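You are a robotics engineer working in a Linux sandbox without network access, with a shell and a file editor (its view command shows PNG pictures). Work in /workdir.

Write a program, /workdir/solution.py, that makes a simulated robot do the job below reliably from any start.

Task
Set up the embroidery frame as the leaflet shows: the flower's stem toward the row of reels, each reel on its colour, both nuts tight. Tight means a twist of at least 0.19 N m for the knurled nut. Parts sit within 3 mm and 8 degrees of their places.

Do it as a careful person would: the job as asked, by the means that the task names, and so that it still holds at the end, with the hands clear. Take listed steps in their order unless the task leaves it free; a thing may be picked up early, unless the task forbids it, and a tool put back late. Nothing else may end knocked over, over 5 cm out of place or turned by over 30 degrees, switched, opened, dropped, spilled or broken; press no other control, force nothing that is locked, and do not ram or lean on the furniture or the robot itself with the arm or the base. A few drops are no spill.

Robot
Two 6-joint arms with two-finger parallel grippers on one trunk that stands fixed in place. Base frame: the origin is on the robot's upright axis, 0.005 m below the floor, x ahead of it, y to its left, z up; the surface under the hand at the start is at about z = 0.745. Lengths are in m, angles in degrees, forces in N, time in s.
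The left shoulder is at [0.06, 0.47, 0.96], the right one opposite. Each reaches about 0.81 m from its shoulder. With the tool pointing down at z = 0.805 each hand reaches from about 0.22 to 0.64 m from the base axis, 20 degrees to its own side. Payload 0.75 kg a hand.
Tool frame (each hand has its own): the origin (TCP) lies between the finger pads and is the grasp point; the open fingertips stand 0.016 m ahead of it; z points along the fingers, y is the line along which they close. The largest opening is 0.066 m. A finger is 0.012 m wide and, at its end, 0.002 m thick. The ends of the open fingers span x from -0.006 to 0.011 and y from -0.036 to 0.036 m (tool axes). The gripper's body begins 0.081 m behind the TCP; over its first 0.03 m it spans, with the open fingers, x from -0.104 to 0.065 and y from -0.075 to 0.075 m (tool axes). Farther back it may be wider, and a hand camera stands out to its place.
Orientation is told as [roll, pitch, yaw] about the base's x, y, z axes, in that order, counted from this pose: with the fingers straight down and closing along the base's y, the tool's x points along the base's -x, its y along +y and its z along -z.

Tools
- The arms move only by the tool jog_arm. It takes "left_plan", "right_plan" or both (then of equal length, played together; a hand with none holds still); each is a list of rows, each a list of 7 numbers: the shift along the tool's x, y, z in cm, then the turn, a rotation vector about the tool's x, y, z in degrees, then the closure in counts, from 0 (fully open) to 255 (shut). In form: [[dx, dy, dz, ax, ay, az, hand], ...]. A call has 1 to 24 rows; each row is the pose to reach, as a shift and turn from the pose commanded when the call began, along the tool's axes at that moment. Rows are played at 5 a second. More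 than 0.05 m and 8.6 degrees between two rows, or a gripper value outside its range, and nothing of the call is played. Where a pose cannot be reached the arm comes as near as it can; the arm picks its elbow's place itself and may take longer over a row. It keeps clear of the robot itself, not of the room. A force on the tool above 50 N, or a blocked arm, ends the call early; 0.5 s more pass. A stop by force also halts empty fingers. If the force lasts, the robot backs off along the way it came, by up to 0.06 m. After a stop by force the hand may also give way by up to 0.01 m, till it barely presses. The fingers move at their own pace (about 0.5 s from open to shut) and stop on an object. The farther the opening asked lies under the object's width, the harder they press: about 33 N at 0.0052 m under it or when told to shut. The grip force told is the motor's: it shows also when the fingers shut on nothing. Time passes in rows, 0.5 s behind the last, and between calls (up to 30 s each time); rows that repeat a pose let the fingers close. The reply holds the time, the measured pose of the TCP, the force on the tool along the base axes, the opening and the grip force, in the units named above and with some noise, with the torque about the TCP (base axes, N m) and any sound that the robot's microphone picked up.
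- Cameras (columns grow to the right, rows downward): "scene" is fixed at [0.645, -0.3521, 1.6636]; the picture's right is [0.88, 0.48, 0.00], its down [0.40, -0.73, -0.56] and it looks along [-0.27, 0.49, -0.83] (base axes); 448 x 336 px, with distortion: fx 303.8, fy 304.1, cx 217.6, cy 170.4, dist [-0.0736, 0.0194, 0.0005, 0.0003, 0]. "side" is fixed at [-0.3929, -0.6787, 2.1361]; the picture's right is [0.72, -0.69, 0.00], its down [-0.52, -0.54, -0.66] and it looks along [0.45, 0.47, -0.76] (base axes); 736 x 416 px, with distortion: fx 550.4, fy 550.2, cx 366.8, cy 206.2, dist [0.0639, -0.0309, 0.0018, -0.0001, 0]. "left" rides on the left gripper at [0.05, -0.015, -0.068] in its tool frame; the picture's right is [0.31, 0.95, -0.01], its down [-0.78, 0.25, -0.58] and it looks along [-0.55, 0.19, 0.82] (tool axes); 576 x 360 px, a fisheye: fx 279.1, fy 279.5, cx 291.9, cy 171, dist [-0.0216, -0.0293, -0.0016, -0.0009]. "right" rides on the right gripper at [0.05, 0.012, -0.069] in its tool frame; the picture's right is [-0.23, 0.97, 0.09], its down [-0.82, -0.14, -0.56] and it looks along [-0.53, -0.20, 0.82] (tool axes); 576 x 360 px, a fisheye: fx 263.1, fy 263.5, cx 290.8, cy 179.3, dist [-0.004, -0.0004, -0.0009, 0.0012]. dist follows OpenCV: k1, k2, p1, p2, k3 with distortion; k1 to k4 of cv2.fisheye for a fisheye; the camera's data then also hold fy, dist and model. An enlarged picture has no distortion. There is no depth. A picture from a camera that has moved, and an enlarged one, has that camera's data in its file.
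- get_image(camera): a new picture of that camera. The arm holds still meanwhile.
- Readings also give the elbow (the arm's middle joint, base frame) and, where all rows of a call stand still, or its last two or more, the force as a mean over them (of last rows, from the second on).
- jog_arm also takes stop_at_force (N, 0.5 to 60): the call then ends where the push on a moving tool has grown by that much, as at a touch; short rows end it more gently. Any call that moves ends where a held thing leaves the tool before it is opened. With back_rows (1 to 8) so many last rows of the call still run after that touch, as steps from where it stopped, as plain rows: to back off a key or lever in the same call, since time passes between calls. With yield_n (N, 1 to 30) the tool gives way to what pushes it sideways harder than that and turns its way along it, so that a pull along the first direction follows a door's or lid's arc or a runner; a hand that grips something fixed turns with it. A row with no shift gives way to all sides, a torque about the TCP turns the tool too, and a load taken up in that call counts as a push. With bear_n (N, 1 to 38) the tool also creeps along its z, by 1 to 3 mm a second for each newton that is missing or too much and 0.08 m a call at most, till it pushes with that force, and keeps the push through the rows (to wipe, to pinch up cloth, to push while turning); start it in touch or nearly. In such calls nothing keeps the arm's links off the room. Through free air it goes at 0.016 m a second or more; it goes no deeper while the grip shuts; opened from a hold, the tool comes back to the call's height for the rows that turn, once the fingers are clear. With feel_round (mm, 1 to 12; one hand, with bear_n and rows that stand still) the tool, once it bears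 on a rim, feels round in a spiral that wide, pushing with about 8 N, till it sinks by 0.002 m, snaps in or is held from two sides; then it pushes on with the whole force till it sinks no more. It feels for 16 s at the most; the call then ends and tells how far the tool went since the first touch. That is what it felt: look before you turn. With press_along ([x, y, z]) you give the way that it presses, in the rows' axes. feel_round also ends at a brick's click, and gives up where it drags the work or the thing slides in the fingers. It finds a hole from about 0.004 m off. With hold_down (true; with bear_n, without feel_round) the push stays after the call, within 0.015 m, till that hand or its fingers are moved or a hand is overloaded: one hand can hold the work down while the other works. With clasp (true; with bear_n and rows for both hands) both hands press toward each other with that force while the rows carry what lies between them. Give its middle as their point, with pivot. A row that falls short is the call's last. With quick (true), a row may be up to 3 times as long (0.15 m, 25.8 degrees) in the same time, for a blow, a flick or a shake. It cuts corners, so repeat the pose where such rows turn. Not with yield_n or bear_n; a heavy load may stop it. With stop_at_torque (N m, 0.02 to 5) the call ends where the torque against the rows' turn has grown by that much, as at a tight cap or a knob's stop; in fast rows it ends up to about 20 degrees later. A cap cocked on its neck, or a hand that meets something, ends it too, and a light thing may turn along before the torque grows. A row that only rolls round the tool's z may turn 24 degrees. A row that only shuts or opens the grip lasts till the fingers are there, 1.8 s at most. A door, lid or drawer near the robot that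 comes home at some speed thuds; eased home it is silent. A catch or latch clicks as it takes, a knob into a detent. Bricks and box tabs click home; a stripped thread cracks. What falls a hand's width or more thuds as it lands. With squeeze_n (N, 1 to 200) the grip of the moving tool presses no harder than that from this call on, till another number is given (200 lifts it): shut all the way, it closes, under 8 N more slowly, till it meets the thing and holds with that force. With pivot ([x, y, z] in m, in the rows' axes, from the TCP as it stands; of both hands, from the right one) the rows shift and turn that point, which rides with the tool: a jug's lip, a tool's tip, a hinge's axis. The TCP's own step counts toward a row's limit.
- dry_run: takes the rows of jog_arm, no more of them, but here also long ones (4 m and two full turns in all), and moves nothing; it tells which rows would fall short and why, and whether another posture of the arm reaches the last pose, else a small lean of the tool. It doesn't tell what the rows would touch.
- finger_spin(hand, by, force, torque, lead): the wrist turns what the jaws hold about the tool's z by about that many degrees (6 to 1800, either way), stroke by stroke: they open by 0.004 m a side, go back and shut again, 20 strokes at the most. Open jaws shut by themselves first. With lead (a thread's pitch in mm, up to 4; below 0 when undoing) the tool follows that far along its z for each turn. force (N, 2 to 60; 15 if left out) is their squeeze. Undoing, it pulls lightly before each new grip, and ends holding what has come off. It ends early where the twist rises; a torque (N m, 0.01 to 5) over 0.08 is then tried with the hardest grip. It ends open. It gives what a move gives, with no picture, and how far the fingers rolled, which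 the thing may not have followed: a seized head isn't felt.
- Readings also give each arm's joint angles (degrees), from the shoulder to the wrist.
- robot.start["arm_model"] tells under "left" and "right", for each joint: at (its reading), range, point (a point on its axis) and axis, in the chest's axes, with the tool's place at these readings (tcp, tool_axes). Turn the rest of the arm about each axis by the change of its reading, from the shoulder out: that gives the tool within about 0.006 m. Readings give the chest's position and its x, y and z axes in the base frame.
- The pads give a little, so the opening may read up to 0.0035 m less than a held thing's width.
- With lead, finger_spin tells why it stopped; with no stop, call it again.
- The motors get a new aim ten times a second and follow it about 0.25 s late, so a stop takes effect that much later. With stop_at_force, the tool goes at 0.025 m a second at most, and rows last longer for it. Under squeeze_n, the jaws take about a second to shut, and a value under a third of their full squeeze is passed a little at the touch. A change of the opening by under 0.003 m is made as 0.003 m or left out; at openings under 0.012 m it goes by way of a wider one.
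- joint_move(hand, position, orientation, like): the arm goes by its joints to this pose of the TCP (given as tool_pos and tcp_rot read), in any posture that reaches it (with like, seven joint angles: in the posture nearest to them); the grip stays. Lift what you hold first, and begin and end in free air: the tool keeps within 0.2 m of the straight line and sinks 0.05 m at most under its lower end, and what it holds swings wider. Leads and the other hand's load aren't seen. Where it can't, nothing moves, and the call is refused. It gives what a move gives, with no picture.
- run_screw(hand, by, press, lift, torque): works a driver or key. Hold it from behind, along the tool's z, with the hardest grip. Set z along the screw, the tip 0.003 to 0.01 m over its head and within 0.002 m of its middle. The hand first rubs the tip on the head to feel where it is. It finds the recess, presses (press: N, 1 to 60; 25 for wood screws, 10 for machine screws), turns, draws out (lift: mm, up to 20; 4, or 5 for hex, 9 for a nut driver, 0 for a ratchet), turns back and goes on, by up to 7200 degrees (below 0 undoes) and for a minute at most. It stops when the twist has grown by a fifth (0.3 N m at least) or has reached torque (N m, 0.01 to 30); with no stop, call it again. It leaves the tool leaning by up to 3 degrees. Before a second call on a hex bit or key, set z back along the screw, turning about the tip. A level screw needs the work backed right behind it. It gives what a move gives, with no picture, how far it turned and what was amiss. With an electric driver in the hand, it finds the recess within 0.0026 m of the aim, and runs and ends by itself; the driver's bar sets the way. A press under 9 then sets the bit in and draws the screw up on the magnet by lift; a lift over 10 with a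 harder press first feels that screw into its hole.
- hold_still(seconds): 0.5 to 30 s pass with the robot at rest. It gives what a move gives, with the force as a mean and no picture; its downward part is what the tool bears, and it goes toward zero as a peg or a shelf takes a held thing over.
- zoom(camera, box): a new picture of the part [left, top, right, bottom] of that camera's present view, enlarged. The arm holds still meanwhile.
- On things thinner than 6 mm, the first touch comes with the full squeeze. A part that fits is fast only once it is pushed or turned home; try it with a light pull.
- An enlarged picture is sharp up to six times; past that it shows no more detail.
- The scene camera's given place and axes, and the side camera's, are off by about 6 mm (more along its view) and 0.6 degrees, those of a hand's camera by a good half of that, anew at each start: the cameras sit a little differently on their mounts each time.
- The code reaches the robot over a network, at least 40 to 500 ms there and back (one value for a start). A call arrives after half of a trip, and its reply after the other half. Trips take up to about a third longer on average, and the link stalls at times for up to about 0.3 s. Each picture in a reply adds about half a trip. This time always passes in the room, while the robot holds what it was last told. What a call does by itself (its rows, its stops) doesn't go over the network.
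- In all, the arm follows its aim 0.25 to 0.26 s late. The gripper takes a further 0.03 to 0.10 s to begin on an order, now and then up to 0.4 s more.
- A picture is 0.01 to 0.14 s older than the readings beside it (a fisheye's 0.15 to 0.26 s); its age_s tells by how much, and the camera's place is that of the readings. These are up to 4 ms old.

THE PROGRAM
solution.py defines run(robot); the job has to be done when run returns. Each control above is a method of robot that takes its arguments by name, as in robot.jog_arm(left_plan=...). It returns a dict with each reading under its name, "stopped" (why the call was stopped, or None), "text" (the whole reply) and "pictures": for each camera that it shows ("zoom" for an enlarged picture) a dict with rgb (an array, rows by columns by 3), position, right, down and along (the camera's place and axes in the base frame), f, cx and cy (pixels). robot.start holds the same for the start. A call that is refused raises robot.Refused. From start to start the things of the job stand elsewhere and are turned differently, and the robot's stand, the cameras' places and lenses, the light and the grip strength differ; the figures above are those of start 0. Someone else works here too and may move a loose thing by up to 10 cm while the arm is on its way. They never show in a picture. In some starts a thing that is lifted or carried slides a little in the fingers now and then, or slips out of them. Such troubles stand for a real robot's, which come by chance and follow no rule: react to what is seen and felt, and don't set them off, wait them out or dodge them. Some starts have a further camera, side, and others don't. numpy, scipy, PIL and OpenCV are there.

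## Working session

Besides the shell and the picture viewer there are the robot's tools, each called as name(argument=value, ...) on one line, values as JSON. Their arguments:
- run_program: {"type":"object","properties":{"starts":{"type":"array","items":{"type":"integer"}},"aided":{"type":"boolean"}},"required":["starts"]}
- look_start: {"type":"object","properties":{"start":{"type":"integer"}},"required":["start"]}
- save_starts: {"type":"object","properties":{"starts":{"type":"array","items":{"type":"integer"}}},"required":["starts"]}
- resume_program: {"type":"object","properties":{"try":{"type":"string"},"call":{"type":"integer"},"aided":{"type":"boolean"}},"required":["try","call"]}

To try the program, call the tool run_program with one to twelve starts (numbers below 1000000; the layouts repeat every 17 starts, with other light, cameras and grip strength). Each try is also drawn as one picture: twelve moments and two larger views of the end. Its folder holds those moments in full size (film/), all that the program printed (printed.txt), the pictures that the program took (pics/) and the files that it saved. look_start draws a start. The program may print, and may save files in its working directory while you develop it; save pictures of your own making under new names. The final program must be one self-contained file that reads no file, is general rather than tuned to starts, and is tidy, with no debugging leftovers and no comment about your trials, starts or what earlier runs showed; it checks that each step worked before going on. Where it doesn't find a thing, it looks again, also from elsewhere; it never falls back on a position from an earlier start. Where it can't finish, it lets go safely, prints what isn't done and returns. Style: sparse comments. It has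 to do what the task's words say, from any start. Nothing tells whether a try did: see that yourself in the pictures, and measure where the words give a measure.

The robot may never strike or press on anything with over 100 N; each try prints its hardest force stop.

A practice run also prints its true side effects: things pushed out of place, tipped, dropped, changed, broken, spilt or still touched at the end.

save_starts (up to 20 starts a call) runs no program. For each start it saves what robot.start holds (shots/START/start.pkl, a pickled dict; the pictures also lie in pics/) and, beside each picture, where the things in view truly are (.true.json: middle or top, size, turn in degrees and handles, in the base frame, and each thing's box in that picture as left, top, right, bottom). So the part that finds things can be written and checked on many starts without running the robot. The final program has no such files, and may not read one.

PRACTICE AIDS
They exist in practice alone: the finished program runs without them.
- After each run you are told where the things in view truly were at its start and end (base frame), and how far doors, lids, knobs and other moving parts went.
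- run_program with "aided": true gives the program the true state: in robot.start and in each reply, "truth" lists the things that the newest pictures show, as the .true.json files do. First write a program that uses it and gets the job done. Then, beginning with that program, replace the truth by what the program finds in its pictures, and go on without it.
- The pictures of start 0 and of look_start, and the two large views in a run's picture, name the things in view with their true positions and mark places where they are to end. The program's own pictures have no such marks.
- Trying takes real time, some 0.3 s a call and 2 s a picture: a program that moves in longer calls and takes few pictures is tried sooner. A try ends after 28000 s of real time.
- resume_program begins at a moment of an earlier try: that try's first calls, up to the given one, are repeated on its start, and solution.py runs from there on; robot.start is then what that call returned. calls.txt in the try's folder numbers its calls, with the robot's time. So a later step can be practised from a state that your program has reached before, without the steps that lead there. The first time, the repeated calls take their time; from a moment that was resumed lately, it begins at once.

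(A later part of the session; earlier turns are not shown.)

View /workdir/pics/show.png

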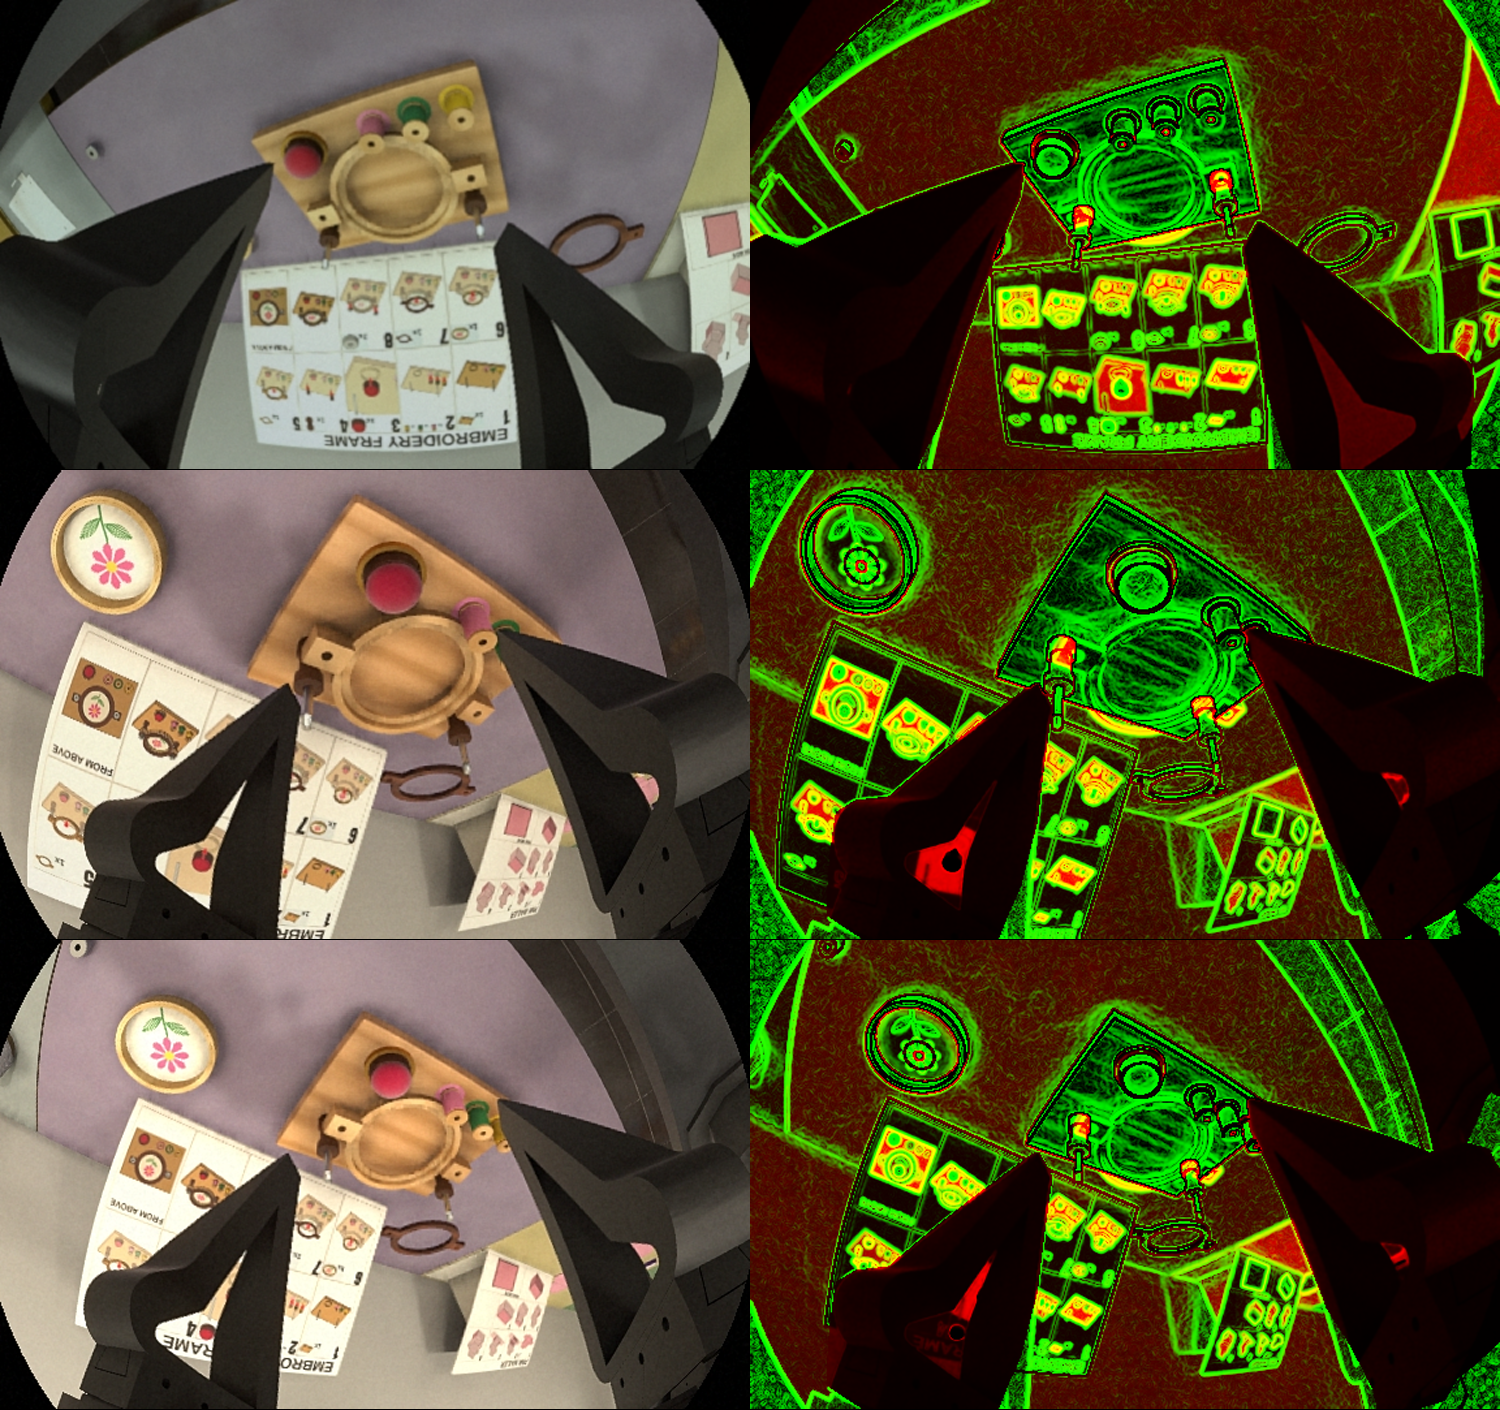

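```bash
cd /workdir && ls && wc -l src/*.py && ls dev && cat dev/build.sh
```

```text
__pycache__
dev
o1.txt
o2.txt
ov.py
ov2.py
pics
runs
shots
solution.py
src
start0
t.py
t2.py
   198 src/a_geom.py
   125 src/b_solids.py
    94 src/c_shapes.py
    81 src/d_track.py
   334 src/e_world.py
   284 src/f_find.py
   202 src/g_arm.py
   264 src/h_plan.py
   178 src/i_scout.py
   409 src/j_job.py
  2169 total
V.pkl
bias.py
brief.py
bshift.py
build.sh
cush.py
dims.pkl
ed.py
ff.py
find_test.py
fing.py
fing2.py
fing3.py
fit_dims.py
flw.py
ft2.py
hooks.py
hy.py
hy2.py
ident.py
joint.py
kin.py
lag2.py
lagfit.py
lc.py
lib0.py
lib1.py
ly2.py
ly3.py
ly4.py
lying.py
mont.py
mounts.py
moved.py
near.sh
nutin.py
nuts.py
nuts2.py
nutz.py
off.py
onbase.py
plan_test.py
plot.py
poses.pkl
pv.py
rect.py
rel.py
relz.py
replay_hoop.py
shapes_dev.py
show.py
story.sh
strad.py
stray0.py
tell.py
tone_test.py
tq.py
tq2.py
tq3.py
x_1.py
x_all.py
x_coax.py
x_drop.py
x_hoop.py
x_nut.py
x_res.py
x_s1.py
x_s2.py
x_slip.py
x_survey.py
#!/bin/bash
# usage: build.sh [extra files appended before the hooks]
cd /workdir; cat src/*.py "$@" dev/hooks.py > solution.py; python3 -m py_compile solution.py
```

```bash
cd /workdir && cat src/f_find.py
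```

```text
# ---------------------------------------------------------------- finding things

# For each kind: the height of the face that is sought, the grid (mm), the turns tried (degrees), its telling colour.
SIGNS = {
    'base': (23, 7, range(0, 180, 6), WOOD),
    'leaflet': (4, 7, range(-135, -44, 3), WHITE),
    'cradle': (11, 4, range(0, 180, 9), WOOD),
    'ring': (10, 4, range(0, 180, 9), DARK),
    'hoop': (6, 4, range(0, 360, 20), PETAL),
    'cushion': (24, 3, [0], RED),
    'post': (50, 2, [0], DARK),
    'nut': (15, 2, [0], CHROME),
    **{name: (38, 2, [0], SHAPES[name][1].colours[0]) for name in FLOSS},
}


def signs(kind, tips):
    if not tips or kind not in FALLEN:
        return SIGNS[kind]
    height, turns = (1.4 * RADIUS[kind], range(0, 360, 20)) if tips == 1 else (HEIGHT[kind], [0])
    return height, SIGNS[kind][1], turns, FALLEN[kind][0].colours[0]


def tones(rgb):
    return np.log(np.asarray(rgb, np.float32) + 25) @ np.array([[1, 0, 0], [-1, -1, 1], [0, 1, 0]], np.float32)


def likeness(rgb, colour):
    """How well pixels have a colour, from 0 to 1. Small things come out paler than they are."""
    miss, hue = tones(rgb) - tones(colour), (tones(colour) - tones(MAT)) * [1, 1, 0]
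    miss = miss - np.clip(miss @ hue / (hue @ hue + 1e-6), -.35, 0)[..., None] * hue
    return 1 / (1 + (norm(miss / ([.05, .07, .3] + .12 * np.abs(hue))) / 2.2) ** 4)


@functools.lru_cache(None)
def template(kind, tips, turn):
    """A thing's colours from above with a margin of mat, and the weight of each."""
    height, step = signs(kind, tips)[:2]
    solids, T = (FALLEN if tips else SHAPES)[kind], pose(-UP * 50, rot_z(turn * DEG)) @ tipped(kind, tips, 1.)
    half = step * (int(max(norm(apply(T, s.middle)[:2]) + s.reach for s in solids) / MM / step) + 3)
    points = lattice([-half] * 2, [half + 1] * 2, step) * MM
    depth, colour, owner = (a.reshape(*points.shape[:2], -1)
                            for a in cast([(solids, T, 1.)], unit(level(points, -50).reshape(-1, 3))))
    face = np.abs(50 - depth[..., 0] - height * MM) < .035
    margin = cv2.dilate(face.astype(np.uint8), cv2.getStructuringElement(cv2.MORPH_ELLIPSE, (7, 7)))
    weight = np.float32(face | (margin > 0) & (owner[..., 0] < 0))
    return cv2.GaussianBlur(colour, (0, 0), .7), weight / weight.sum()


@functools.lru_cache(None)
def stitching(turn):
    """How much redder than its cloth the embroidery is, on a grid of 1 mm."""
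    points = lattice([-50] * 2, [50.1] * 2, .5) @ rot_z(turn * DEG)[:2, :2]
    redness = sum(red * (norm(points - a) + norm(points - b) < np.hypot(norm(np.subtract(a, b)), width))
                  for a, b, width, red in STITCHES)
    return cv2.GaussianBlur(np.float32(redness), (0, 0), 1.5)[::2, ::2].copy()


def concordance(rgb, colours, weight):
    """How well the contrasts about each point of a picture agree with a template's, up to 1."""
    picture, pattern = (tones(c) * np.float32([2, 1.3, 1]) for c in (rgb, colours))
    pattern -= (pattern * weight[..., None]).sum((0, 1))
    common = sum(cv2.filter2D(picture[..., c], -1, pattern[..., c] * weight) for c in range(3))
    variance = cv2.filter2D((picture ** 2).sum(-1), -1, weight) - (cv2.filter2D(picture, -1, weight) ** 2).sum(-1)
    return 2 * common / (variance + (pattern ** 2 * weight[..., None]).sum())


class Sight:
    """A picture with its colours balanced on the mat, set against the estimate."""

    def __init__(self, world, shot):
        self.world, self.shot, self.eye = world, shot, world.eye(shot)
        pixels = lattice([0, 0], shot.size + 3, 4)
        rays = shot.rays(pixels)
        self.items, self.placed, _ = world.scene(shot)
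        self.owner = cast(self.placed, rays.reshape(-1, 3))[2].reshape(rays.shape[:2])
        rgb, rays = shot.sample(pixels) * shot.shows(rays)[..., None], rays @ self.eye[:3, :3].T
        ground = self.eye[:3, 3] + rays * (world.table - self.eye[2, 3]) / np.minimum(rays[..., 2:], -1e-6)
        middle = (np.abs(ground[..., :2] - [.5, .05]) < [.27, .5]).all(-1)
        rgb = rgb[middle & (self.owner < 0) & (rgb[..., 1] > 65)]
        if len(rgb) > 400:
            purple = (.35 * rgb[:, 0] + .65 * rgb[:, 2]) / rgb[:, 1]
            world.gain[shot.camera] = MAT / np.median(rgb[purple > np.quantile(purple, .85) - .03], 0)
        self.gain = world.gain.get(shot.camera, 1.)

    def colours(self, points, ignored=()):
        """The colours at a grid of points, and where the picture has a clear view of them."""
        P = apply(inverse(self.eye), points)
        pixels = self.shot.project(P)
        cell = np.round(np.clip(pixels, 0, self.shot.size - 1) / 4).astype(int)
        blocks = np.array([item not in ignored for item in self.items] + [False])
        clear = self.shot.shows(P) & ~blocks[self.owner[cell[..., 1], cell[..., 0]]]
        return self.shot.sample(pixels) * self.gain, clear

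    def chart(self):
        """Notes where the mat lies bare."""
        rgb, clear = self.colours(level(CELLS, self.world.table))
        self.world.mat |= clear & (np.maximum(likeness(rgb, MAT), likeness(rgb * 1.4, MAT)) > .75)

    def candidates(self, kind, ignored, tips=0):
        height, step, turns, _ = signs(kind, tips)
        size, table = MM * (1 if kind == 'leaflet' else self.world.scale), self.world.table
        points = lattice(*AREA, step * size)
        rgb, clear = self.colours(level(points, table + height * size), ignored)
        x, y, w, h = cv2.boundingRect(cv2.dilate(clear.astype(np.uint8), np.ones((9, 9))))
        if not w:
            return
        rgb[~clear] = MAT
        rgb, points = rgb[y:y + h, x:x + w], points[y:y + h, x:x + w]
        scores = np.array([concordance(rgb, *template(kind, tips, turn)) for turn in turns])
        best = scores.max(0)
        peaks = np.argwhere((best == cv2.dilate(best, np.ones((9, 9)))) & (best > .35))
        for i, j in sorted(peaks, key=lambda p: -best[p[0], p[1]])[:3 if len(turns) > 1 else 7]:
            turn = rot_z(turns[scores[:, i, j].argmax()] * DEG)
            yield pose([*points[i, j], table], turn) @ tipped(kind, tips, self.world.scale)

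    def agreement(self, body):
        """How well the picture has the body's telling colour, over how many pixels, and its share in view."""
        items, placed, _ = self.world.scene(self.shot)
        i, tips = items.index(body), quarters(self.world.pose(body))
        solids, T, scale = placed[i]
        corners = self.shot.project(apply(T, outline(self.shot, solids, T, scale)[0] * scale))
        low, high = np.clip([corners.min(0), corners.max(0)], -self.shot.size, 2 * self.shot.size)
        step = max((high - low).max() / 45, 1)
        pixels = lattice(low, high + 1, step).reshape(-1, 2)
        rays = self.shot.rays(pixels)
        _, colour, owner = cast(placed, rays)
        shown = (owner == i) & self.shot.shows(rays)
        telling = shown & (colour == signs(body.kind, tips)[3]).all(1)
        if not telling.any():
            return 0, 0, 0
        rgb = self.shot.sample(pixels[None, telling]) * self.gain
        rivals = FLOSS if body.kind in FLOSS else [body.kind]
        like = {kind: likeness(rgb, signs(kind, tips)[3]).mean() for kind in rivals}
        return (2 * like[body.kind] - sum(like.values()), telling.sum() * step ** 2,
                shown.sum() / (cast([placed[i]], rays)[2] == 0).sum())

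    def peg_colours(self, T):
        """The colours under the pegs of a base at this pose, if they show there."""
        points = level(np.array(PEGS)[:, None] + circle(12, 12), BOARD_TOP) * MM * self.world.scale
        rgb, clear = self.colours(apply(T, points), self.world.bodies)
        shares = {name: (likeness(rgb, colour) * clear).mean(1) for name, colour in FLOSS.items()}
        order = max(itertools.permutations(FLOSS), key=lambda o: sum(shares[n][i] for i, n in enumerate(o)))
        return order if np.median([shares[n][i] for i, n in enumerate(order)]) > .5 else None

    def flower(self, hoop):
        """The hoop's pose, turned to match its embroidery, and how much of that shows and matches, up to 1."""
        T, size = self.world.pose(hoop), MM * self.world.scale
        points = level(lattice([-56] * 2, [57] * 2, 1), CLOTH)
        rgb, clear = self.colours(apply(T, points * size), [hoop])
        rays = (inverse(T) @ self.eye)[:3, 3] / size - points
        brim = points + rays * HEIGHT['hoop'] / rays[..., 2:]
        clear = cv2.erode(np.float32(clear), np.ones((5, 5))) * (np.maximum(norm(points), norm(brim[..., :2])) < 53)
        if not clear.any():
            return T, 0
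        redness = tones(rgb)[..., 0]
        redness = (redness - np.median(redness[clear > 0])) * clear

        def match(turn):
            common, shown = (cv2.matchTemplate(a, stitching(turn % 360) ** n, cv2.TM_CCORR)
                             for a, n in ((redness, 1), (clear, 2)))
            scores = common / np.sqrt(np.abs(shown) * (redness ** 2).sum() + 1)
            return scores.max(), shown.flat[scores.argmax()] / (stitching(0) ** 2).sum(), turn

        rough = max(map(match, range(0, 360, 5)))[2]
        score, share, turn = max(map(match, rough + np.arange(-4, 4.1, .5)))
        return T @ pose(R=rot_z(turn * DEG)), score * share

    def confirms(self, body, start=None):
        world, T = self.world, self.world.pose(body)
        slack = (30 if body.kind in ('base', 'leaflet') else 2.5 * SIGNS[body.kind][1]) * MM
        limit = slack * self.shot.focal[0] / norm(T[:3, 3] - self.eye[:3, 3])
        share, count = world.fit(self.shot, [body], limit, start).get(body, (0, 0))
        if share < .5 or count < 14:
            return False
        like, area, in_view = self.agreement(body)
        # Much in a room is as brown as a post.
        return (like > (.42 / share if body.kind == 'post' else .5) and area > 45
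                and in_view > (.35 if body is world.base and world.pegs else .55))

    def find(self, body, tips=0):
        """Looks for a body anywhere on the table, tipped by so many quarter turns."""
        world = self.world
        doubt = spread(40, 0, 0, 10 if len(signs(body.kind, tips)[2]) > 1 else 0)
        for T in self.candidates(body.kind, [body], tips):
            if body.kind == 'leaflet' and abs(T[1, 3] - world.pose(world.base)[1, 3]) > .4:
                continue
            if any(quarters(P) == tips and norm(gap(P, T)[:2]) < .015 for P in body.mirages):
                continue
            with world.trial() as keep:
                world.put(body, None, T, doubt)
                if body.kind == 'hoop':
                    self.confirms(body)
                    world.put(body, None, self.flower(body)[0], doubt)
                if self.agreement(body)[0] > .25 and self.confirms(body):
                    return keep()
        return False

    def find_on_base(self, body):
        """Looks for a body at the places on the base to which it was last brought."""
        world = self.world
        for place in body.places:
            with world.trial() as keep:
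                world.put(body, world.base, world.pose(world.base) @ place, spread(1.5, 4, 3, 3))
                if self.confirms(body):
                    return keep()
        return False

    def retrieve(self, body, loosen):
        """Looks for a body near where it was, after a function has widened the doubt about it."""
        with self.world.trial() as keep:
            loosen()
            share, count = self.world.settle(self.shot, [body], 20, .75, 60).get(body, (0, 0))
            return count >= 14 and share > (.45 if self.agreement(body)[0] > .3 else .6) and keep()

    def anchor(self):
        """Finds the base, and with it a camera's error, however large."""
        world, base = self.world, self.world.base
        for T in [*self.candidates('base', world.bodies), *([world.pose(base)] if base.known else [])]:
            for T in (T, T @ pose(R=rot_z(np.pi))):
                if base.known and abs(heading(T @ inverse(world.pose(base)))) > (80 if base.missed else 25) * DEG:
                    continue
                with world.trial() as keep:
                    if not base.known or base.missed:
                        world.put(base, None, T, spread(40, 0, 0, 10))
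                    if self.confirms(base, world.shifted(self.shot, T @ inverse(world.pose(base)))):
                        order = world.pegs or self.peg_colours(world.pose(base))
                        if order:
                            world.pegs, base.solids = order, base_solids(order)
                            world.anchored.add(self.shot.camera)
                            return keep()
        return False

    def novelty(self, colour):
        """What the estimate does not explain: edges, by their doubled direction, and patches of a colour."""
        rays = self.shot.rays(lattice([0, 0], self.shot.size, 1))
        model = np.float32(cast(self.placed, rays.reshape(-1, 3))[1].reshape(rays.shape))
        plain = (cv2.morphologyEx(model, cv2.MORPH_GRADIENT, np.ones((3, 3))) == 0).all(-1) & (model != BLACK).any(-1)
        rgb = self.shot.soft * self.gain
        down, right = np.gradient(tones(rgb), axis=(0, 1))
        edges = ((right + 1j * down) ** 2).sum(-1)
        edges *= plain / (np.abs(edges) + .025 ** 2)
        return np.float32(np.dstack([edges.real, edges.imag, likeness(rgb, colour) * (likeness(model, colour) < .5)]))


def rummage(sights, body, tips, point):
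    """The pose near a point, at any height and slant, in which a part best explains several pictures, and how well."""
    world, rest = sights[0].world, tipped(body.kind, tips, 1.)
    height, step, _, colour = signs(body.kind, tips)
    pieces = [piece for solid in body.looks(rest) for piece in solid.edges(apply(inverse(rest), UP), .001)]
    rim, tangents = (np.vstack(part) for part in zip(*pieces))
    face = likeness(template(body.kind, tips, 0)[0], colour) > .8
    face = level((np.argwhere(face)[:, ::-1] - len(face) // 2.) * step, height) * MM
    some = world.random.choice(len(rim), 120)
    marks = np.vstack([apply(rest, rim[some]), apply(rest, (rim + tangents * MM)[some]), world.random.choice(face, 30)])
    fields = [sight.novelty(colour) for sight in sights]

    def merit(states, blur):
        R = Rotation.from_euler('zxy', states[:, [5, 3, 4]]).as_matrix()
        total = 0
        for sight, field in zip(sights, fields):
            back = inverse(sight.eye)
            P = np.float32(marks * world.scale) @ np.float32(back[:3, :3] @ R).transpose(0, 2, 1)
            pixels = np.float32(sight.shot.project(P + np.float32(apply(back, states[:, None, :3]))))
            width = blur * sight.shot.focal[0] / norm(apply(back, point))
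            seen = cv2.remap(cv2.GaussianBlur(field, (0, 0), width), pixels, None, cv2.INTER_LINEAR)
            across = (unit(pixels[:, 120:240] - pixels[:, :120]) @ [1j, -1]) ** 2
            total += (seen[:, :120, :2] @ [1, -1j] * across).real.mean(1) + seen[:, 240:, 2].mean(1) / 2
        return total / len(sights)

    count, wide = 30000, RADIUS[body.kind] > 50
    reach = spread(120, 50, 25 if wide else 5, 180)
    states = np.r_[point[:2], world.table + .05, 0, 0, 0] + world.random.uniform(-1, 1, (count, 6)) * reach
    states = states[np.argsort(-merit(states, .005))[:150]]
    for blur in np.geomspace(.005, .0007, 14):
        jumps = world.random.standard_t(2, (30, *states.shape)) * spread(.7, 1.2, 1, 3) * blur / MM
        tries = states + jumps * np.linspace(0, 1, 30)[:, None, None]
        merits = merit(tries.reshape(-1, 6), blur).reshape(30, -1)
        states = tries[merits.argmax(0), range(len(states))]
    best = states[merits.max(0).argmax()]
    R = Rotation.from_euler('zxy', best[[5, 3, 4]]).as_matrix()
    return pose(best[:3], R) @ tipped(body.kind, tips, world.scale), merits.max()
```

```bash
cd /workdir && cat src/i_scout.py src/j_job.py
```

```text
# ---------------------------------------------------------------- looking about

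class Scout:
    """Moves the cameras about and keeps the estimate of the table up to date."""
    SPOTS = ((.33, .3), (.56, .33), (.56, .08), (.28, .08), (.36, .52), (.68, .5))
    ASPECTS = ((.36, 0, 68), (.27, -40, 80), (.27, 40, 55), (.46, 0, 50))

    def __init__(self, robot):
        self.rig = Rig(robot)
        self.world, self.arms = self.rig.world, self.rig.arms
        self.planner, self.parked, self.traced, self.given_up = Planner(self.world), set(), set(), []

    def load(self, arm):
        return next((body for body in self.world.bodies if body.known and body.parent == arm.hand), None)

    def hands_by_nearness(self, body):
        return sorted(HANDS, key=lambda hand: norm(self.world.pose(body)[:3, 3] - SHOULDER[hand]))

    def cruising(self, arm, T):
        load = self.load(arm)
        hang = arm.tool[2, 3] - self.world.pose(load)[2, 3] if load else .016
        rise = max(self.world.table + CRUISE + hang - T[2, 3], 0)
        for _ in range(12):
            q = arm.solve(above(arm.hand, T, rise))
            if q[4] > 119 * DEG:
                T = pose(T[:3, 3], rot(-3 * DEG * chain(arm.hand, q)[1][4]) @ T[:3, :3])
        return above(arm.hand, T, rise)

    def travel(self, arm, T):
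        """Goes up to carrying height, across, and down to a pose."""
        if norm(gap(arm.tool, self.cruising(arm, arm.tool))) > .01:
            arm.line(self.cruising(arm, arm.tool), .02)
        if not arm.synchronous:
            arm.synchronise()
        top = self.cruising(arm, T)
        self.parked.discard(arm.hand)
        arm.follow(self.planner.route(arm, top, self.load(arm)) + [arm.solve(P) for P in between(top, T, .016)])

    def park(self, arm):
        if arm.hand not in self.parked:
            self.travel(arm, beside_shoulder(arm.hand, 0, .27, 1.09, 18, 62))
            if arm.opening < OPEN:
                arm.grip(OPEN)
            self.parked.add(arm.hand)

    def use(self, hand):
        self.park(self.arms[HANDS[hand == 'left']])
        return self.arms[hand]

    def study(self, shot, thorough=False):
        """Takes in a picture and looks in it for what is missing; tells which things are where they were."""
        world = self.world
        if shot.camera not in world.anchored:
            if shot.camera in HANDS:
                world.settle(shot, [shot.camera], 30)
            if not Sight(world, shot).anchor():
                return []
        scores = world.track(shot)
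        shown, sight = matched(scores), Sight(world, shot)
        if shot.camera in HANDS:
            sight.chart()
        for body in world.bodies if shot.camera in HANDS else world.all('leaflet'):
            share, count = scores.get(body, (0, 0))
            if body in shown:
                body.missed = False
            elif share < .25 and count >= 18 and body.parent is None and world.in_sight(shot, body) > .5:
                body.missed |= norm(gap(world.eye(shot), world.pose(body))[:3]) < .55
            if body.known and not body.missed:
                continue
            ways = 2 + (body.kind in ('cushion', 'nut')) if thorough and body.kind in FALLEN else 1
            if (sight.anchor() if body is world.base else
                    sight.find_on_base(body) or any(sight.find(body, tips) for tips in range(ways))):
                sight = Sight(world, shot)
        return shown

    def face(self, hand, point, distance, aside, steepness):
        T = self.planner.vantage(self.arms[hand], np.array(point), distance, aside, steepness)
        if T is not None:
            arm = self.use(hand)
            self.travel(arm, T)
            if arm.opening < OPEN:
                arm.grip(OPEN)
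        return T is not None

    def view(self, hand, point, distance, aside=0, steepness=80, thorough=False):
        faced = self.face(hand, point, distance, aside, steepness)
        return self.study(self.rig.picture(hand), thorough) if faced else []

    def calibrate(self, hand):
        """Learns an arm's errors from views of the base."""
        world, side, count = self.world, np.sign(SHOULDER[hand][1]), 0
        for y, distance, aside, steepness in ((.1, .48, 0, 72), (-.1, .4, 35, 55), (.25, .34, -30, 75),
                                              (0, .48, -15, 50), (.1, .44, 50, 70), (.2, .4, 15, 60),
                                              (-.15, .44, -45, 62)):
            point = world.pose(world.base)[:3, 3] if world.base.known else (.44, y * side, world.table)
            world.anchored.discard(hand)
            count += world.base in self.view(hand, point, distance, aside * side, steepness)
            if count == 3:
                break
        if not count:
            raise Trouble(f'the {hand} camera does not find the base')
        world.anchored.add(hand)

    def trace(self, body):
        """Looks about a body's last place until a second view bears out where it is found."""
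        world = self.world
        self.traced.add(body)
        for hand, aspect in itertools.product(self.hands_by_nearness(body), self.ASPECTS):
            point = np.append(world.pose(body)[:2, 3], world.table)
            if body in self.view(hand, point, *aspect, thorough=True):
                return
        if body.missed and body is not world.base:
            body.mirages.append(world.pose(body))
            body.parent = body.local = None

    def examine(self, nut):
        """Tells from an enlarged oblique view which way up a nut lies on the table."""
        world = self.world
        for hand, aside in itertools.product(self.hands_by_nearness(nut), (0, 40, -40)):
            if not self.view(hand, world.pose(nut)[:3, 3], .33, aside, 45) or quarters(world.pose(nut)) == 1:
                continue
            place = pose([*world.pose(nut)[:2, 3], world.table])
            shot, shares = self.rig.close_up(hand, place[:3, 3], .035), {}
            for tips in (0, 2):
                with world.trial():
                    world.put(nut, None, place @ tipped('nut', tips, world.scale), spread(2, 0, 0, 0))
                    shares[tips] = world.settle(shot, [nut], 10, limit=60).get(nut, (0, 0))[0]
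            tips = max(shares, key=shares.get)
            if shares[tips] > max(.45, shares[2 - tips] + .12) and world.in_sight(shot, nut) > .8:
                return world.put(nut, None, place @ tipped('nut', tips, world.scale), spread(2, 0, 0, 0))

    def search(self):
        """Looks for the things that are not where they were: about their last places, then all over the table."""
        world = self.world
        for body in world.bodies:
            if body.known and body.missed:
                self.trace(body)
        for aside, steepness, distance in ((25, 62, .36), (-30, 75, .28), (0, 50, .42)):
            for (hand, side), (x, y) in itertools.product((('right', -1), ('left', 1)), self.SPOTS):
                wanted = [body for body in world.bodies if not body.known and body not in self.given_up]
                if not wanted:
                    return
                thorough = aside <= 0 or any(body.mirages for body in wanted)
                self.view(hand, (x, y * side, world.table), distance, aside * side, steepness, thorough)
                for body in wanted:
                    if thorough and body.known:
                        self.trace(body)
        self.given_up = [body for body in world.bodies if not body.known]

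    def survey(self):
        world = self.world
        for arm in self.arms.values():
            if arm.command is None:
                arm.synchronise()
        for arm in sorted(self.arms.values(), key=lambda arm: -arm.tool[2, 3]):
            self.park(arm)
        world.unlearn()
        self.given_up = []
        for hand, side in zip(HANDS, (1, -1)):
            self.overlook()
            self.calibrate(hand)
            for (x, y), aside in zip(self.SPOTS[:2], (-25, 20)):
                self.view(hand, (x, y * side + .07, world.table), .4, aside * side)
        self.overlook()
        self.search()

    def orient(self):
        for _ in range(2):
            with contextlib.suppress(Trouble):
                return self.survey()
        self.survey()

    def overlook(self):
        for camera in self.rig.fixed:
            if camera not in self.world.anchored:
                self.study(self.rig.close_up(camera, (.54, .04, self.world.table + .03), .38))


# ---------------------------------------------------------------- the job

SNUG, TIGHT = .13, (.29, .25, .21, .21, .2, .19, .19)
THREADED = ('post', 'cradle', 'ring')
# The points of the wide parts that each have to sink for the part to be on.
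PROBES = {'cradle': circle(.09, 2), 'ring': circle(.09, 2), 'hoop': circle(.05, 4)}

# A part's place on the base, and the height of the pin or rim over which it goes there, in mm.
Step = collections.namedtuple('Step', 'body at height mouth')


def weights(across, up, tilt, turn):
    return np.diag(1 / spread(across, up, tilt, turn))


def probes(body):
    return level(PROBES.get(body.kind, np.zeros((1, 2))), 0)


class Job(Scout):
    def __init__(self, robot):
        super().__init__(robot)
        self.tight = {}

    def align(self, arm, present, target, W, tries=5):
        """Corrects the arm until a pose that it carries is at the target, within the weights' reciprocals."""
        for k in range(tries):
            error = gap(present(), target)
            if norm(W @ error) < 1.2 + .15 * k:
                break
            arm.nudge(error, present()[:3, 3], W)
        return norm(W @ gap(present(), target)) < 3

    def shake(self, body, amount):
        """Allows for a held part having moved between the pads."""
        pad = inverse(self.world.pose(body)) @ self.world.pose(body.parent) @ pose(PAD)
        self.world.loosen(body.slot, np.array([1.5 * MM, .5 * MM, 1.5 * MM, 2 * DEG, 3 * DEG, 1.5 * DEG]) * amount, pad)

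    def watch(self, arm, body, loosen):
        """Whether the hand's camera finds a part at its estimated place, or near it."""
        shot = self.rig.picture(arm.hand)
        return body in self.study(shot) or Sight(self.world, shot).retrieve(body, loosen)

    def check_hold(self, arm, body, amount=1.):
        self.shake(body, amount)
        if arm.width < .003 or not self.watch(arm, body, lambda: self.shake(body, 3.5)):
            raise Trouble(f'the {body.kind} is not in the fingers as it should be')
        slide = self.world.x[body.slot]
        pad = apply(inverse(body.local), PAD)
        if norm(apply(twist(slide), pad) - pad) > .009 or norm(slide[3:5]) > 15 * DEG:
            raise Trouble(f'the {body.kind} has slid in the fingers')

    def clamp(self, arm, body, width):
        arm.grip(0)
        waist = .008 if body.kind == 'post' else 0
        if not -.005 - waist < arm.width - width < .003:
            raise Trouble(f'the fingers closed to {arm.width / MM:.1f} mm on the {body.kind}')

    def pick(self, arm, body, carry):
        world = self.world
        relative = inverse(world.pose(body)) @ carry.source
        skin = apply(carry.source, np.vstack([solid.skin(.02) for solid in body.solids]) * world.scale)
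        depth = skin[:, 2].max() - apply(carry.source @ carry.grasp.tool, PAD)[2] + .005

        def target():
            return world.pose(body) @ relative @ carry.grasp.tool

        def pad():
            return arm.tool @ pose(PAD)

        self.travel(arm, raised(target(), depth + .02))
        arm.grip(carry.grasp.width + .012)
        world.jolt(body, spread(1.5, 0, 0, 1))
        if not self.watch(arm, body, lambda: world.jolt(body, spread(5, 0, 0, 5))):
            raise Trouble(f'the {body.kind} is not where it was')
        if norm(gap(target(), carry.source @ carry.grasp.tool)[:3]) > .015:
            return False
        arm.line(raised(target(), depth + .004))
        self.align(arm, pad, raised(target(), depth + .004) @ pose(PAD), weights(1.8, 4, 2, 3))
        arm.line(raised(target(), .001), .005)
        if not self.align(arm, pad, target() @ pose(PAD), weights(.9, .8, 2, 3), 7):
            raise Trouble(f'the fingers do not get round the {body.kind}')
        self.clamp(arm, body, carry.grasp.width)
        world.put(body, arm.hand, world.pose(body) @ relative, np.zeros(6))
        return True

    def move(self, arm, body, T):
        """The tool's pose that has a held part at T."""
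        return T @ inverse(self.world.pose(body)) @ arm.tool

    def locate(self, arm, body, mouth):
        """Looks at a held part against the base, from further cameras if need be; tells whether it is in a mouth."""
        world = self.world
        world.jolt(world.base, spread(.8, 0, 0, .35))
        self.check_hold(arm, body, .5)
        point = world.pose(body)[:3, 3]
        for camera in [HANDS[arm.hand == 'left']] + self.rig.fixed:
            if (camera in world.anchored and world.doubt(body, world.base, point) > .25 * MM
                    and world.in_sight(self.rig.lenses[camera], body) > .25 and self.caught(body, mouth()).any()):
                shot = self.rig.close_up(camera, point, .13 if body.kind in WALLS else .07)
                share, count = world.observe(shot).get(body, (0, 0))
                if count * (.4 - share) > 8:
                    Sight(world, shot).retrieve(body, lambda: self.shake(body, 3.5))
        return not self.caught(body, mouth()).any()

    def caught(self, body, mouth, lenient=False):
        """How far the probes of a part that have not sunk into a mouth lie from their places; zero for the others."""
        miss = apply(self.world.pose(body), probes(body)) - apply(mouth, probes(body))
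        depth = 1.5 if body.kind != 'nut' else -.3 if lenient else .8
        return miss * (miss[:, 2] + norm(miss[:, :2]) > -depth * MM)[:, None]

    def thrust(self, arm, body, mouth, aside, accuracy):
        """Lines a part up over a mouth and lowers it by the shoulder alone, which is exact."""
        world = self.world
        arc = jacobian(arm.hand, arm.q, mouth()[:3, 3])[:, 1]
        arc /= arc[2]

        def hover():
            return pose(mouth()[:3, 3] + [*aside, 0] + arc[:3] * .0055, rot(arc[3:] * .0055) @ mouth()[:3, :3])

        W = weights(accuracy, 2.5, 1, {1: 2, 2: .7 * accuracy}.get(HOLDS[body.kind][1], 15))
        W[[0, 1, 3, 4, 5], 2] = -(W @ arc)[[0, 1, 3, 4, 5]]
        if abs(gap(world.pose(body), hover())[2]) > .003:
            arm.line(self.move(arm, body, hover()), .005)
        if self.locate(arm, body, mouth):
            return True
        self.align(arm, lambda: world.pose(body), hover(), W, 9)
        sink = gap(world.pose(body), raised(mouth(), -.0065))[2]
        step = np.eye(6)[1] * sink / jacobian(arm.hand, arm.q, mouth()[:3, 3])[2, 1]
        arm.follow([arm.q + step * k / 5 for k in range(1, 6)], learn=False)
        return self.locate(arm, body, mouth)

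    def coax(self, arm, body, mouth):
        """Slides a part that rests on the edge of a mouth toward its middle, pressing lightly."""
        T = self.world.pose(body)
        push, levers = -unit(self.caught(body, mouth()) * [1, 1, 0]), probes(body) @ T[:3, :3].T
        shift, turn = push.mean(0), np.cross(levers, push)[:, 2].sum() / ((levers ** 2).sum() + 1e-9)
        ways, depths = (np.interp(range(1, 19), (0, 10, 18), course) * MM for course in ((0, 3.5, 1), (.5, 2.5, 6)))
        arm.along([pose(shift * way - UP * depth) @ turned(arm.tool, T[:3, 3], turn * way)
                   for way, depth in zip(ways, depths)], learn=False)
        self.locate(arm, body, mouth)

    def enter(self, arm, body, goal, drop):
        """Starts a part on its pins or in its recess, and takes it past the shoulder below the rods' threads."""
        stages = [(drop, .4, iter(np.vstack([np.zeros((3, 2)), circle(1.5 * MM, 5)])))]
        if body.kind in THREADED:
            asides = np.vstack([np.zeros((3, 2)), circle(.5 * MM, 5), circle(.8 * MM, 4)])
            stages.append((drop - THREAD * MM * self.world.scale, .28, iter(asides)))
        while left := [stage for stage in stages if self.caught(body, goal(stage[0]), lenient=True).any()]:
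            height, accuracy, asides = left[0]
            aside, mouth = next(asides, None), functools.partial(goal, height)
            if aside is None:
                raise Trouble(f'the {body.kind} does not go on')
            if not self.thrust(arm, body, mouth, aside, accuracy):
                self.coax(arm, body, mouth)

    def release(self, arm, body, parent, T):
        world = self.world
        short = max(gap(T, world.pose(body))[2], 0) / MM
        arm.grip(arm.gape)
        world.put(body, parent, T, spread(1.5, 1 + short, 1, 2) if parent else spread(2, 0, 0, 2))
        arm.line(above(arm.hand, arm.tool, .05), .007 if parent else .0015)
        world.jolt(world.base, spread(1, 0, 0, .4) * bool(parent))
        if not self.watch(arm, body, lambda: world.jolt(body, spread(3, 6, 3, 4) if parent else spread(8, 0, 0, 8))):
            raise Trouble(f'the {body.kind} is not where it was put')

    def lower(self, arm, body, T):
        for _ in range(3):
            arm.line(self.move(arm, body, raised(T, -.001)), .004, learn=False)
            if gap(T, self.world.pose(body))[2] < .002:
                break

    def turn(self, arm, nut, angle, step, torque, shift=np.zeros(3)):
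        """Screws a held nut down by an angle, bearing on the base; tells whether the twist rose to the torque."""
        parts = np.linspace(0, 1, max(round(angle / step), 1) + 1)[1:]
        point = self.world.pose(nut)[:3, 3]
        sinks = PITCH * MM * angle / (2 * np.pi) * parts + np.minimum(np.arange(len(parts)) + 1, 3) * MM
        if lean(arm.tool) > 175.5 * DEG:
            path = arm.q + np.outer(parts * angle, np.eye(6)[5])
            path[:, 1] -= sinks / jacobian(arm.hand, arm.q, point)[2, 1]
            return arm.follow(path, learn=False, stop_at_torque=torque)
        return arm.along([pose(shift * part - UP * sink) @ turned(arm.tool, point, -angle * part)
                          for part, sink in zip(parts, sinks)], learn=False, stop_at_torque=torque)

    def tighten(self, step):
        """Runs a nut down in strokes until it is snug, then turns it on slowly until it is tight."""
        world, nut = self.world, step.body
        arm, first, notches = self.planner.stroke(self.arms.values(), nut, self.seat(step))
        width, home, snug, stops = 2 * RADIUS['nut'] * MM * world.scale, self.seat(step), False, 0

        def start(notch=0):
            return pose(world.pose(nut)[:3, 3], rot_z(-notch * NOTCH)) @ first

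        def look(sunk=0.):
            height = max(gap(self.seat(step), world.pose(nut))[2] - sunk * MM, 0)
            world.put(nut, world.base, raised(self.seat(step), height), spread(.4, .7, .3, 0))
            world.jolt(world.base, spread(1.5, 0, 0, 3 if stops else .7))
            if not self.watch(arm, nut, lambda: world.jolt(nut, spread(1, 3, 3, 0))):
                raise Trouble('the nut is not on its rod')

        self.travel(self.use(arm.hand), raised(start(notches // 2), .03))
        arm.grip(width + .014)
        look()
        arm.line(raised(start(notches // 2), .003), .005)
        for _ in range(12 + 600 // notches):
            done = round((heading(first @ inverse(arm.tool)) + 2 * NOTCH) % (2 * np.pi) / NOTCH) - 2
            arm.along([raised(start(k), .003) for k in range(done, 0, -1)] + [start()])
            look(PITCH * done * NOTCH / (2 * np.pi) + bool(stops))
            if not self.align(arm, lambda: arm.tool @ pose(PAD), start() @ pose(PAD), weights(.9, 1, 1.2, 6)):
                continue
            self.clamp(arm, nut, width)
            if snug and self.sits(step):
                felt = bool(self.turn(arm, nut, min(notches * NOTCH, 24 * DEG), 1.5 * DEG, TIGHT[:stops][-1]))
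                if felt or stops >= len(TIGHT) or abs(gap(home, self.seat(step))[5]) > 17 * DEG:
                    self.tight[nut] = felt
                snug = False
            else:
                drift = np.clip(gap(world.pose(nut), home)[:3], -.003, .003) * [1, 1, 0]
                snug = self.turn(arm, nut, notches * NOTCH, NOTCH, SNUG + .05 * bool(snug), drift)
                stops = stops + 1 if snug else 0
            arm.grip(width + .014)
            if not arm.synchronous:
                arm.synchronise()
            if nut in self.tight:
                arm.line(above(arm.hand, arm.tool, .05), .007)
                return look()
        raise Trouble('the nut does not get tight')

    def askew(self, step):
        """Measures by how much the flower is turned from its place."""
        world, hoop = self.world, step.body
        world.jolt(world.base, spread(1, 0, 0, .4))
        world.jolt(hoop, spread(1.5, 0, 0, 3))
        for aspect, hand in itertools.product((None, *self.ASPECTS), sorted(HANDS, key=self.parked.__contains__)):
            if aspect is None or self.face(hand, self.seat(step)[:3, 3], *aspect):
                shot = self.rig.picture(hand)
                shown = self.study(shot)
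                T, quality = Sight(world, shot).flower(hoop)
                if quality > .45 and world.base in shown:
                    world.put(hoop, world.base, T, spread(1.2, .3, .3, .6))
                    return heading(inverse(self.seat(step)) @ T)
        raise Trouble('the flower does not show')

    def straighten(self, step):
        """Turns the hoop in the cradle by brushing along its inner wall, on one side after the other."""
        way = np.zeros(3)

        def at(part, out):
            return self.seat(step) @ pose(R=rot_z(arc * (part - .5))) @ pose(way * out * self.world.scale) @ grasp.tool

        for _ in range(20):
            angle = self.askew(step)
            if abs(angle) < 3 * DEG:
                return
            hand, grasp = self.planner.straddle(step.body, self.seat(step), way)
            arm, way = self.use(hand), outward(grasp)
            arc = -np.sign(angle) * min(15 * DEG + 2.5 * abs(angle), 34 * DEG)
            self.travel(arm, raised(at(0, 0), .035))
            arm.grip(grasp.width + .012)
            self.study(self.rig.picture(hand))
            arm.line(raised(at(0, 0), .001), .005)
            self.align(arm, lambda: arm.tool @ pose(PAD), at(0, 0) @ pose(PAD), weights(1, 1.5, 2, 4))
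            arm.along([at(part, .0105 * part) for part in np.linspace(.1, 1, 12)] + [at(1, .003)] * 2, learn=False)
            arm.line(above(hand, arm.tool, .05), .007)
        raise Trouble('the hoop does not turn')

    def seat(self, step):
        return self.world.pose(self.world.base) @ pose(np.array([*step.at, step.height]) * MM * self.world.scale)

    def sits(self, step):
        body = step.body
        if not body.known or body.missed or body.parent is not self.world.base:
            return False
        T = inverse(self.seat(step)) @ self.world.pose(body)
        period = 2 * np.pi / HOLDS[body.kind][1]
        return (norm(T[:2, 3]) < .003 and T[2, 3] < .0022 and lean(T) < 5 * DEG
                and (body.kind not in WALLS or lean(T) < 1.8 * DEG and abs(wrap(heading(T), period)) < 7.5 * DEG))

    def done(self, step):
        return self.sits(step) and (step.body.kind != 'nut' or step.body in self.tight)

    def advance(self, step):
        """Does the next thing that a step needs."""
        world, body = self.world, step.body
        drop = (step.mouth - step.height) * MM * world.scale
        nearest = min(turns(self.seat(step), HOLDS[body.kind][1]), key=lambda T: norm(gap(T, world.pose(body))))
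        miss = apply(world.pose(body), probes(body)) - apply(nearest, probes(body))
        started = body.kind in (*THREADED, 'nut') and (np.abs(miss) < [.003, .003, drop + MM]).all()
        if body.kind == 'nut' and started:
            return self.tighten(step)
        if body.kind == 'hoop' and body.parent is world.all('ring')[0].parent is world.base:
            return self.straighten(step)
        lift = drop - LEAD_IN * MM if body.kind == 'nut' else 0
        carry, direct = self.planner.carry(body, raised(self.seat(step), lift))
        parent = world.base if started or carry.goal[2, 3] > world.table + .01 else None
        seat, former = inverse(world.pose(parent)) @ (nearest if started else carry.goal), body.parent
        arm = self.use(carry.hand)

        def goal(height):
            return raised(world.pose(parent) @ seat, height)

        if not self.pick(arm, body, carry):
            return
        source, plunge = world.pose(body), (drop - lift) * (direct or started)
        body.places = [raised(seat, height) for height in np.arange(0, plunge + MM, .01) if parent]
        try:
            if not started:
                arm.line(above(arm.hand, arm.tool, .03), .006)
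                self.check_hold(arm, body)
                self.travel(arm, self.move(arm, body, goal(plunge + .02)))
                self.check_hold(arm, body)
                if parent and parent.missed:
                    raise Trouble('the base is not where it was')
            if plunge:
                self.enter(arm, body, goal, plunge)
        except Trouble:
            if arm.width > .003 and not started:
                self.travel(arm, self.move(arm, body, raised(source, .02)))
                self.lower(arm, body, source)
                self.release(arm, body, former, source)
            raise
        if direct and body.kind == 'nut':
            self.turn(arm, body, self.planner.sweep(arm, body, arm.tool, -1) * NOTCH, NOTCH, SNUG)
        else:
            self.lower(arm, body, goal(0))
        self.release(arm, body, parent, goal(0))

    def let_go(self):
        for arm in self.arms.values():
            body, arm.synchronous = self.load(arm), False
            if not arm.opening:
                arm.grip(arm.gape)
            if body:
                T = self.world.pose(body)
                self.world.put(body, None, pose([*T[:2, 3], self.world.table], rot_z(heading(T))), spread(4, 0, 0, 5))
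                body.missed = True

    def install(self, step):
        body, failures = step.body, 0
        for _ in range(18):
            try:
                self.search()
                if self.done(step):
                    return
                if not body.known:
                    raise Trouble(f'the {body.kind} is nowhere to be seen')
                if body.kind == 'nut' and body in self.traced and body.parent is None:
                    self.examine(body)
                self.advance(step)
            except Trouble:
                failures += 1 if body.known else 3
                if failures > 6:
                    raise
                self.let_go()
                body.missed = True
                if failures % 2 == 0 or not body.known:
                    self.orient()
        raise Trouble(f'the {body.kind} does not stay at its place')

    def inspect(self):
        """Looks the frame over; a part that lies open to view but shows in no picture counts as missed."""
        world = self.world
        unseen = {step.body for step in self.steps() if step.body.kind not in ('post', 'cradle')}
        for aspect, hand in itertools.product(self.ASPECTS, HANDS):
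            if unseen:
                unseen -= set(self.view(hand, np.mean([world.pose(body)[:3, 3] for body in unseen], 0), *aspect))
        for body in unseen:
            body.missed = True

    def steps(self):
        world, middle, shelf = self.world, np.mean(RODS, 0), BOARD_TOP + HEIGHT['post']
        ears = shelf + HEIGHT['cradle']
        return [*(Step(*world.all(colour), at, BOARD_TOP, PEG_TOP) for colour, at in zip(world.pegs or FLOSS, PEGS)),
                Step(*world.all('cushion'), WELL, BOARD_TOP, WELL_TOP),
                *(Step(body, at, BOARD_TOP, ROD_TOP) for body, at in zip(world.all('post'), RODS)),
                Step(*world.all('cradle'), middle, shelf, ROD_TOP),
                Step(*world.all('hoop'), middle, shelf + LEDGE, shelf + RIM),
                Step(*world.all('ring'), middle, ears, ROD_TOP),
                *(Step(body, at, ears + HEIGHT['ring'], ROD_TOP) for body, at in zip(world.all('nut'), RODS))]

    def assemble(self):
        hoop, = (step for step in self.steps() if step.body.kind == 'hoop')
        for step in self.steps():
            if not self.done(step):
                self.install(step)
                if hoop.body.parent is self.world.base:
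                    with contextlib.suppress(Trouble):
                        self.straighten(hoop)

    def withdraw(self):
        self.let_go()
        for arm in self.arms.values():
            with contextlib.suppress(Trouble):
                self.park(arm)


def run(robot):
    job = Job(robot)
    try:
        job.orient()
        job.assemble()
        job.inspect()
        job.assemble()
    except Trouble as trouble:
        print(f'Stopped: {trouble}.')
    job.withdraw()
    left = [step.body.kind + ' reel' * (step.body.kind in FLOSS) for step in job.steps() if not job.done(step)]
    left += ['the last twist of a nut' for felt in job.tight.values() if not felt]
    print('Not done: ' + ', '.join(left) + '.' if left else 'The frame is set up.')
```

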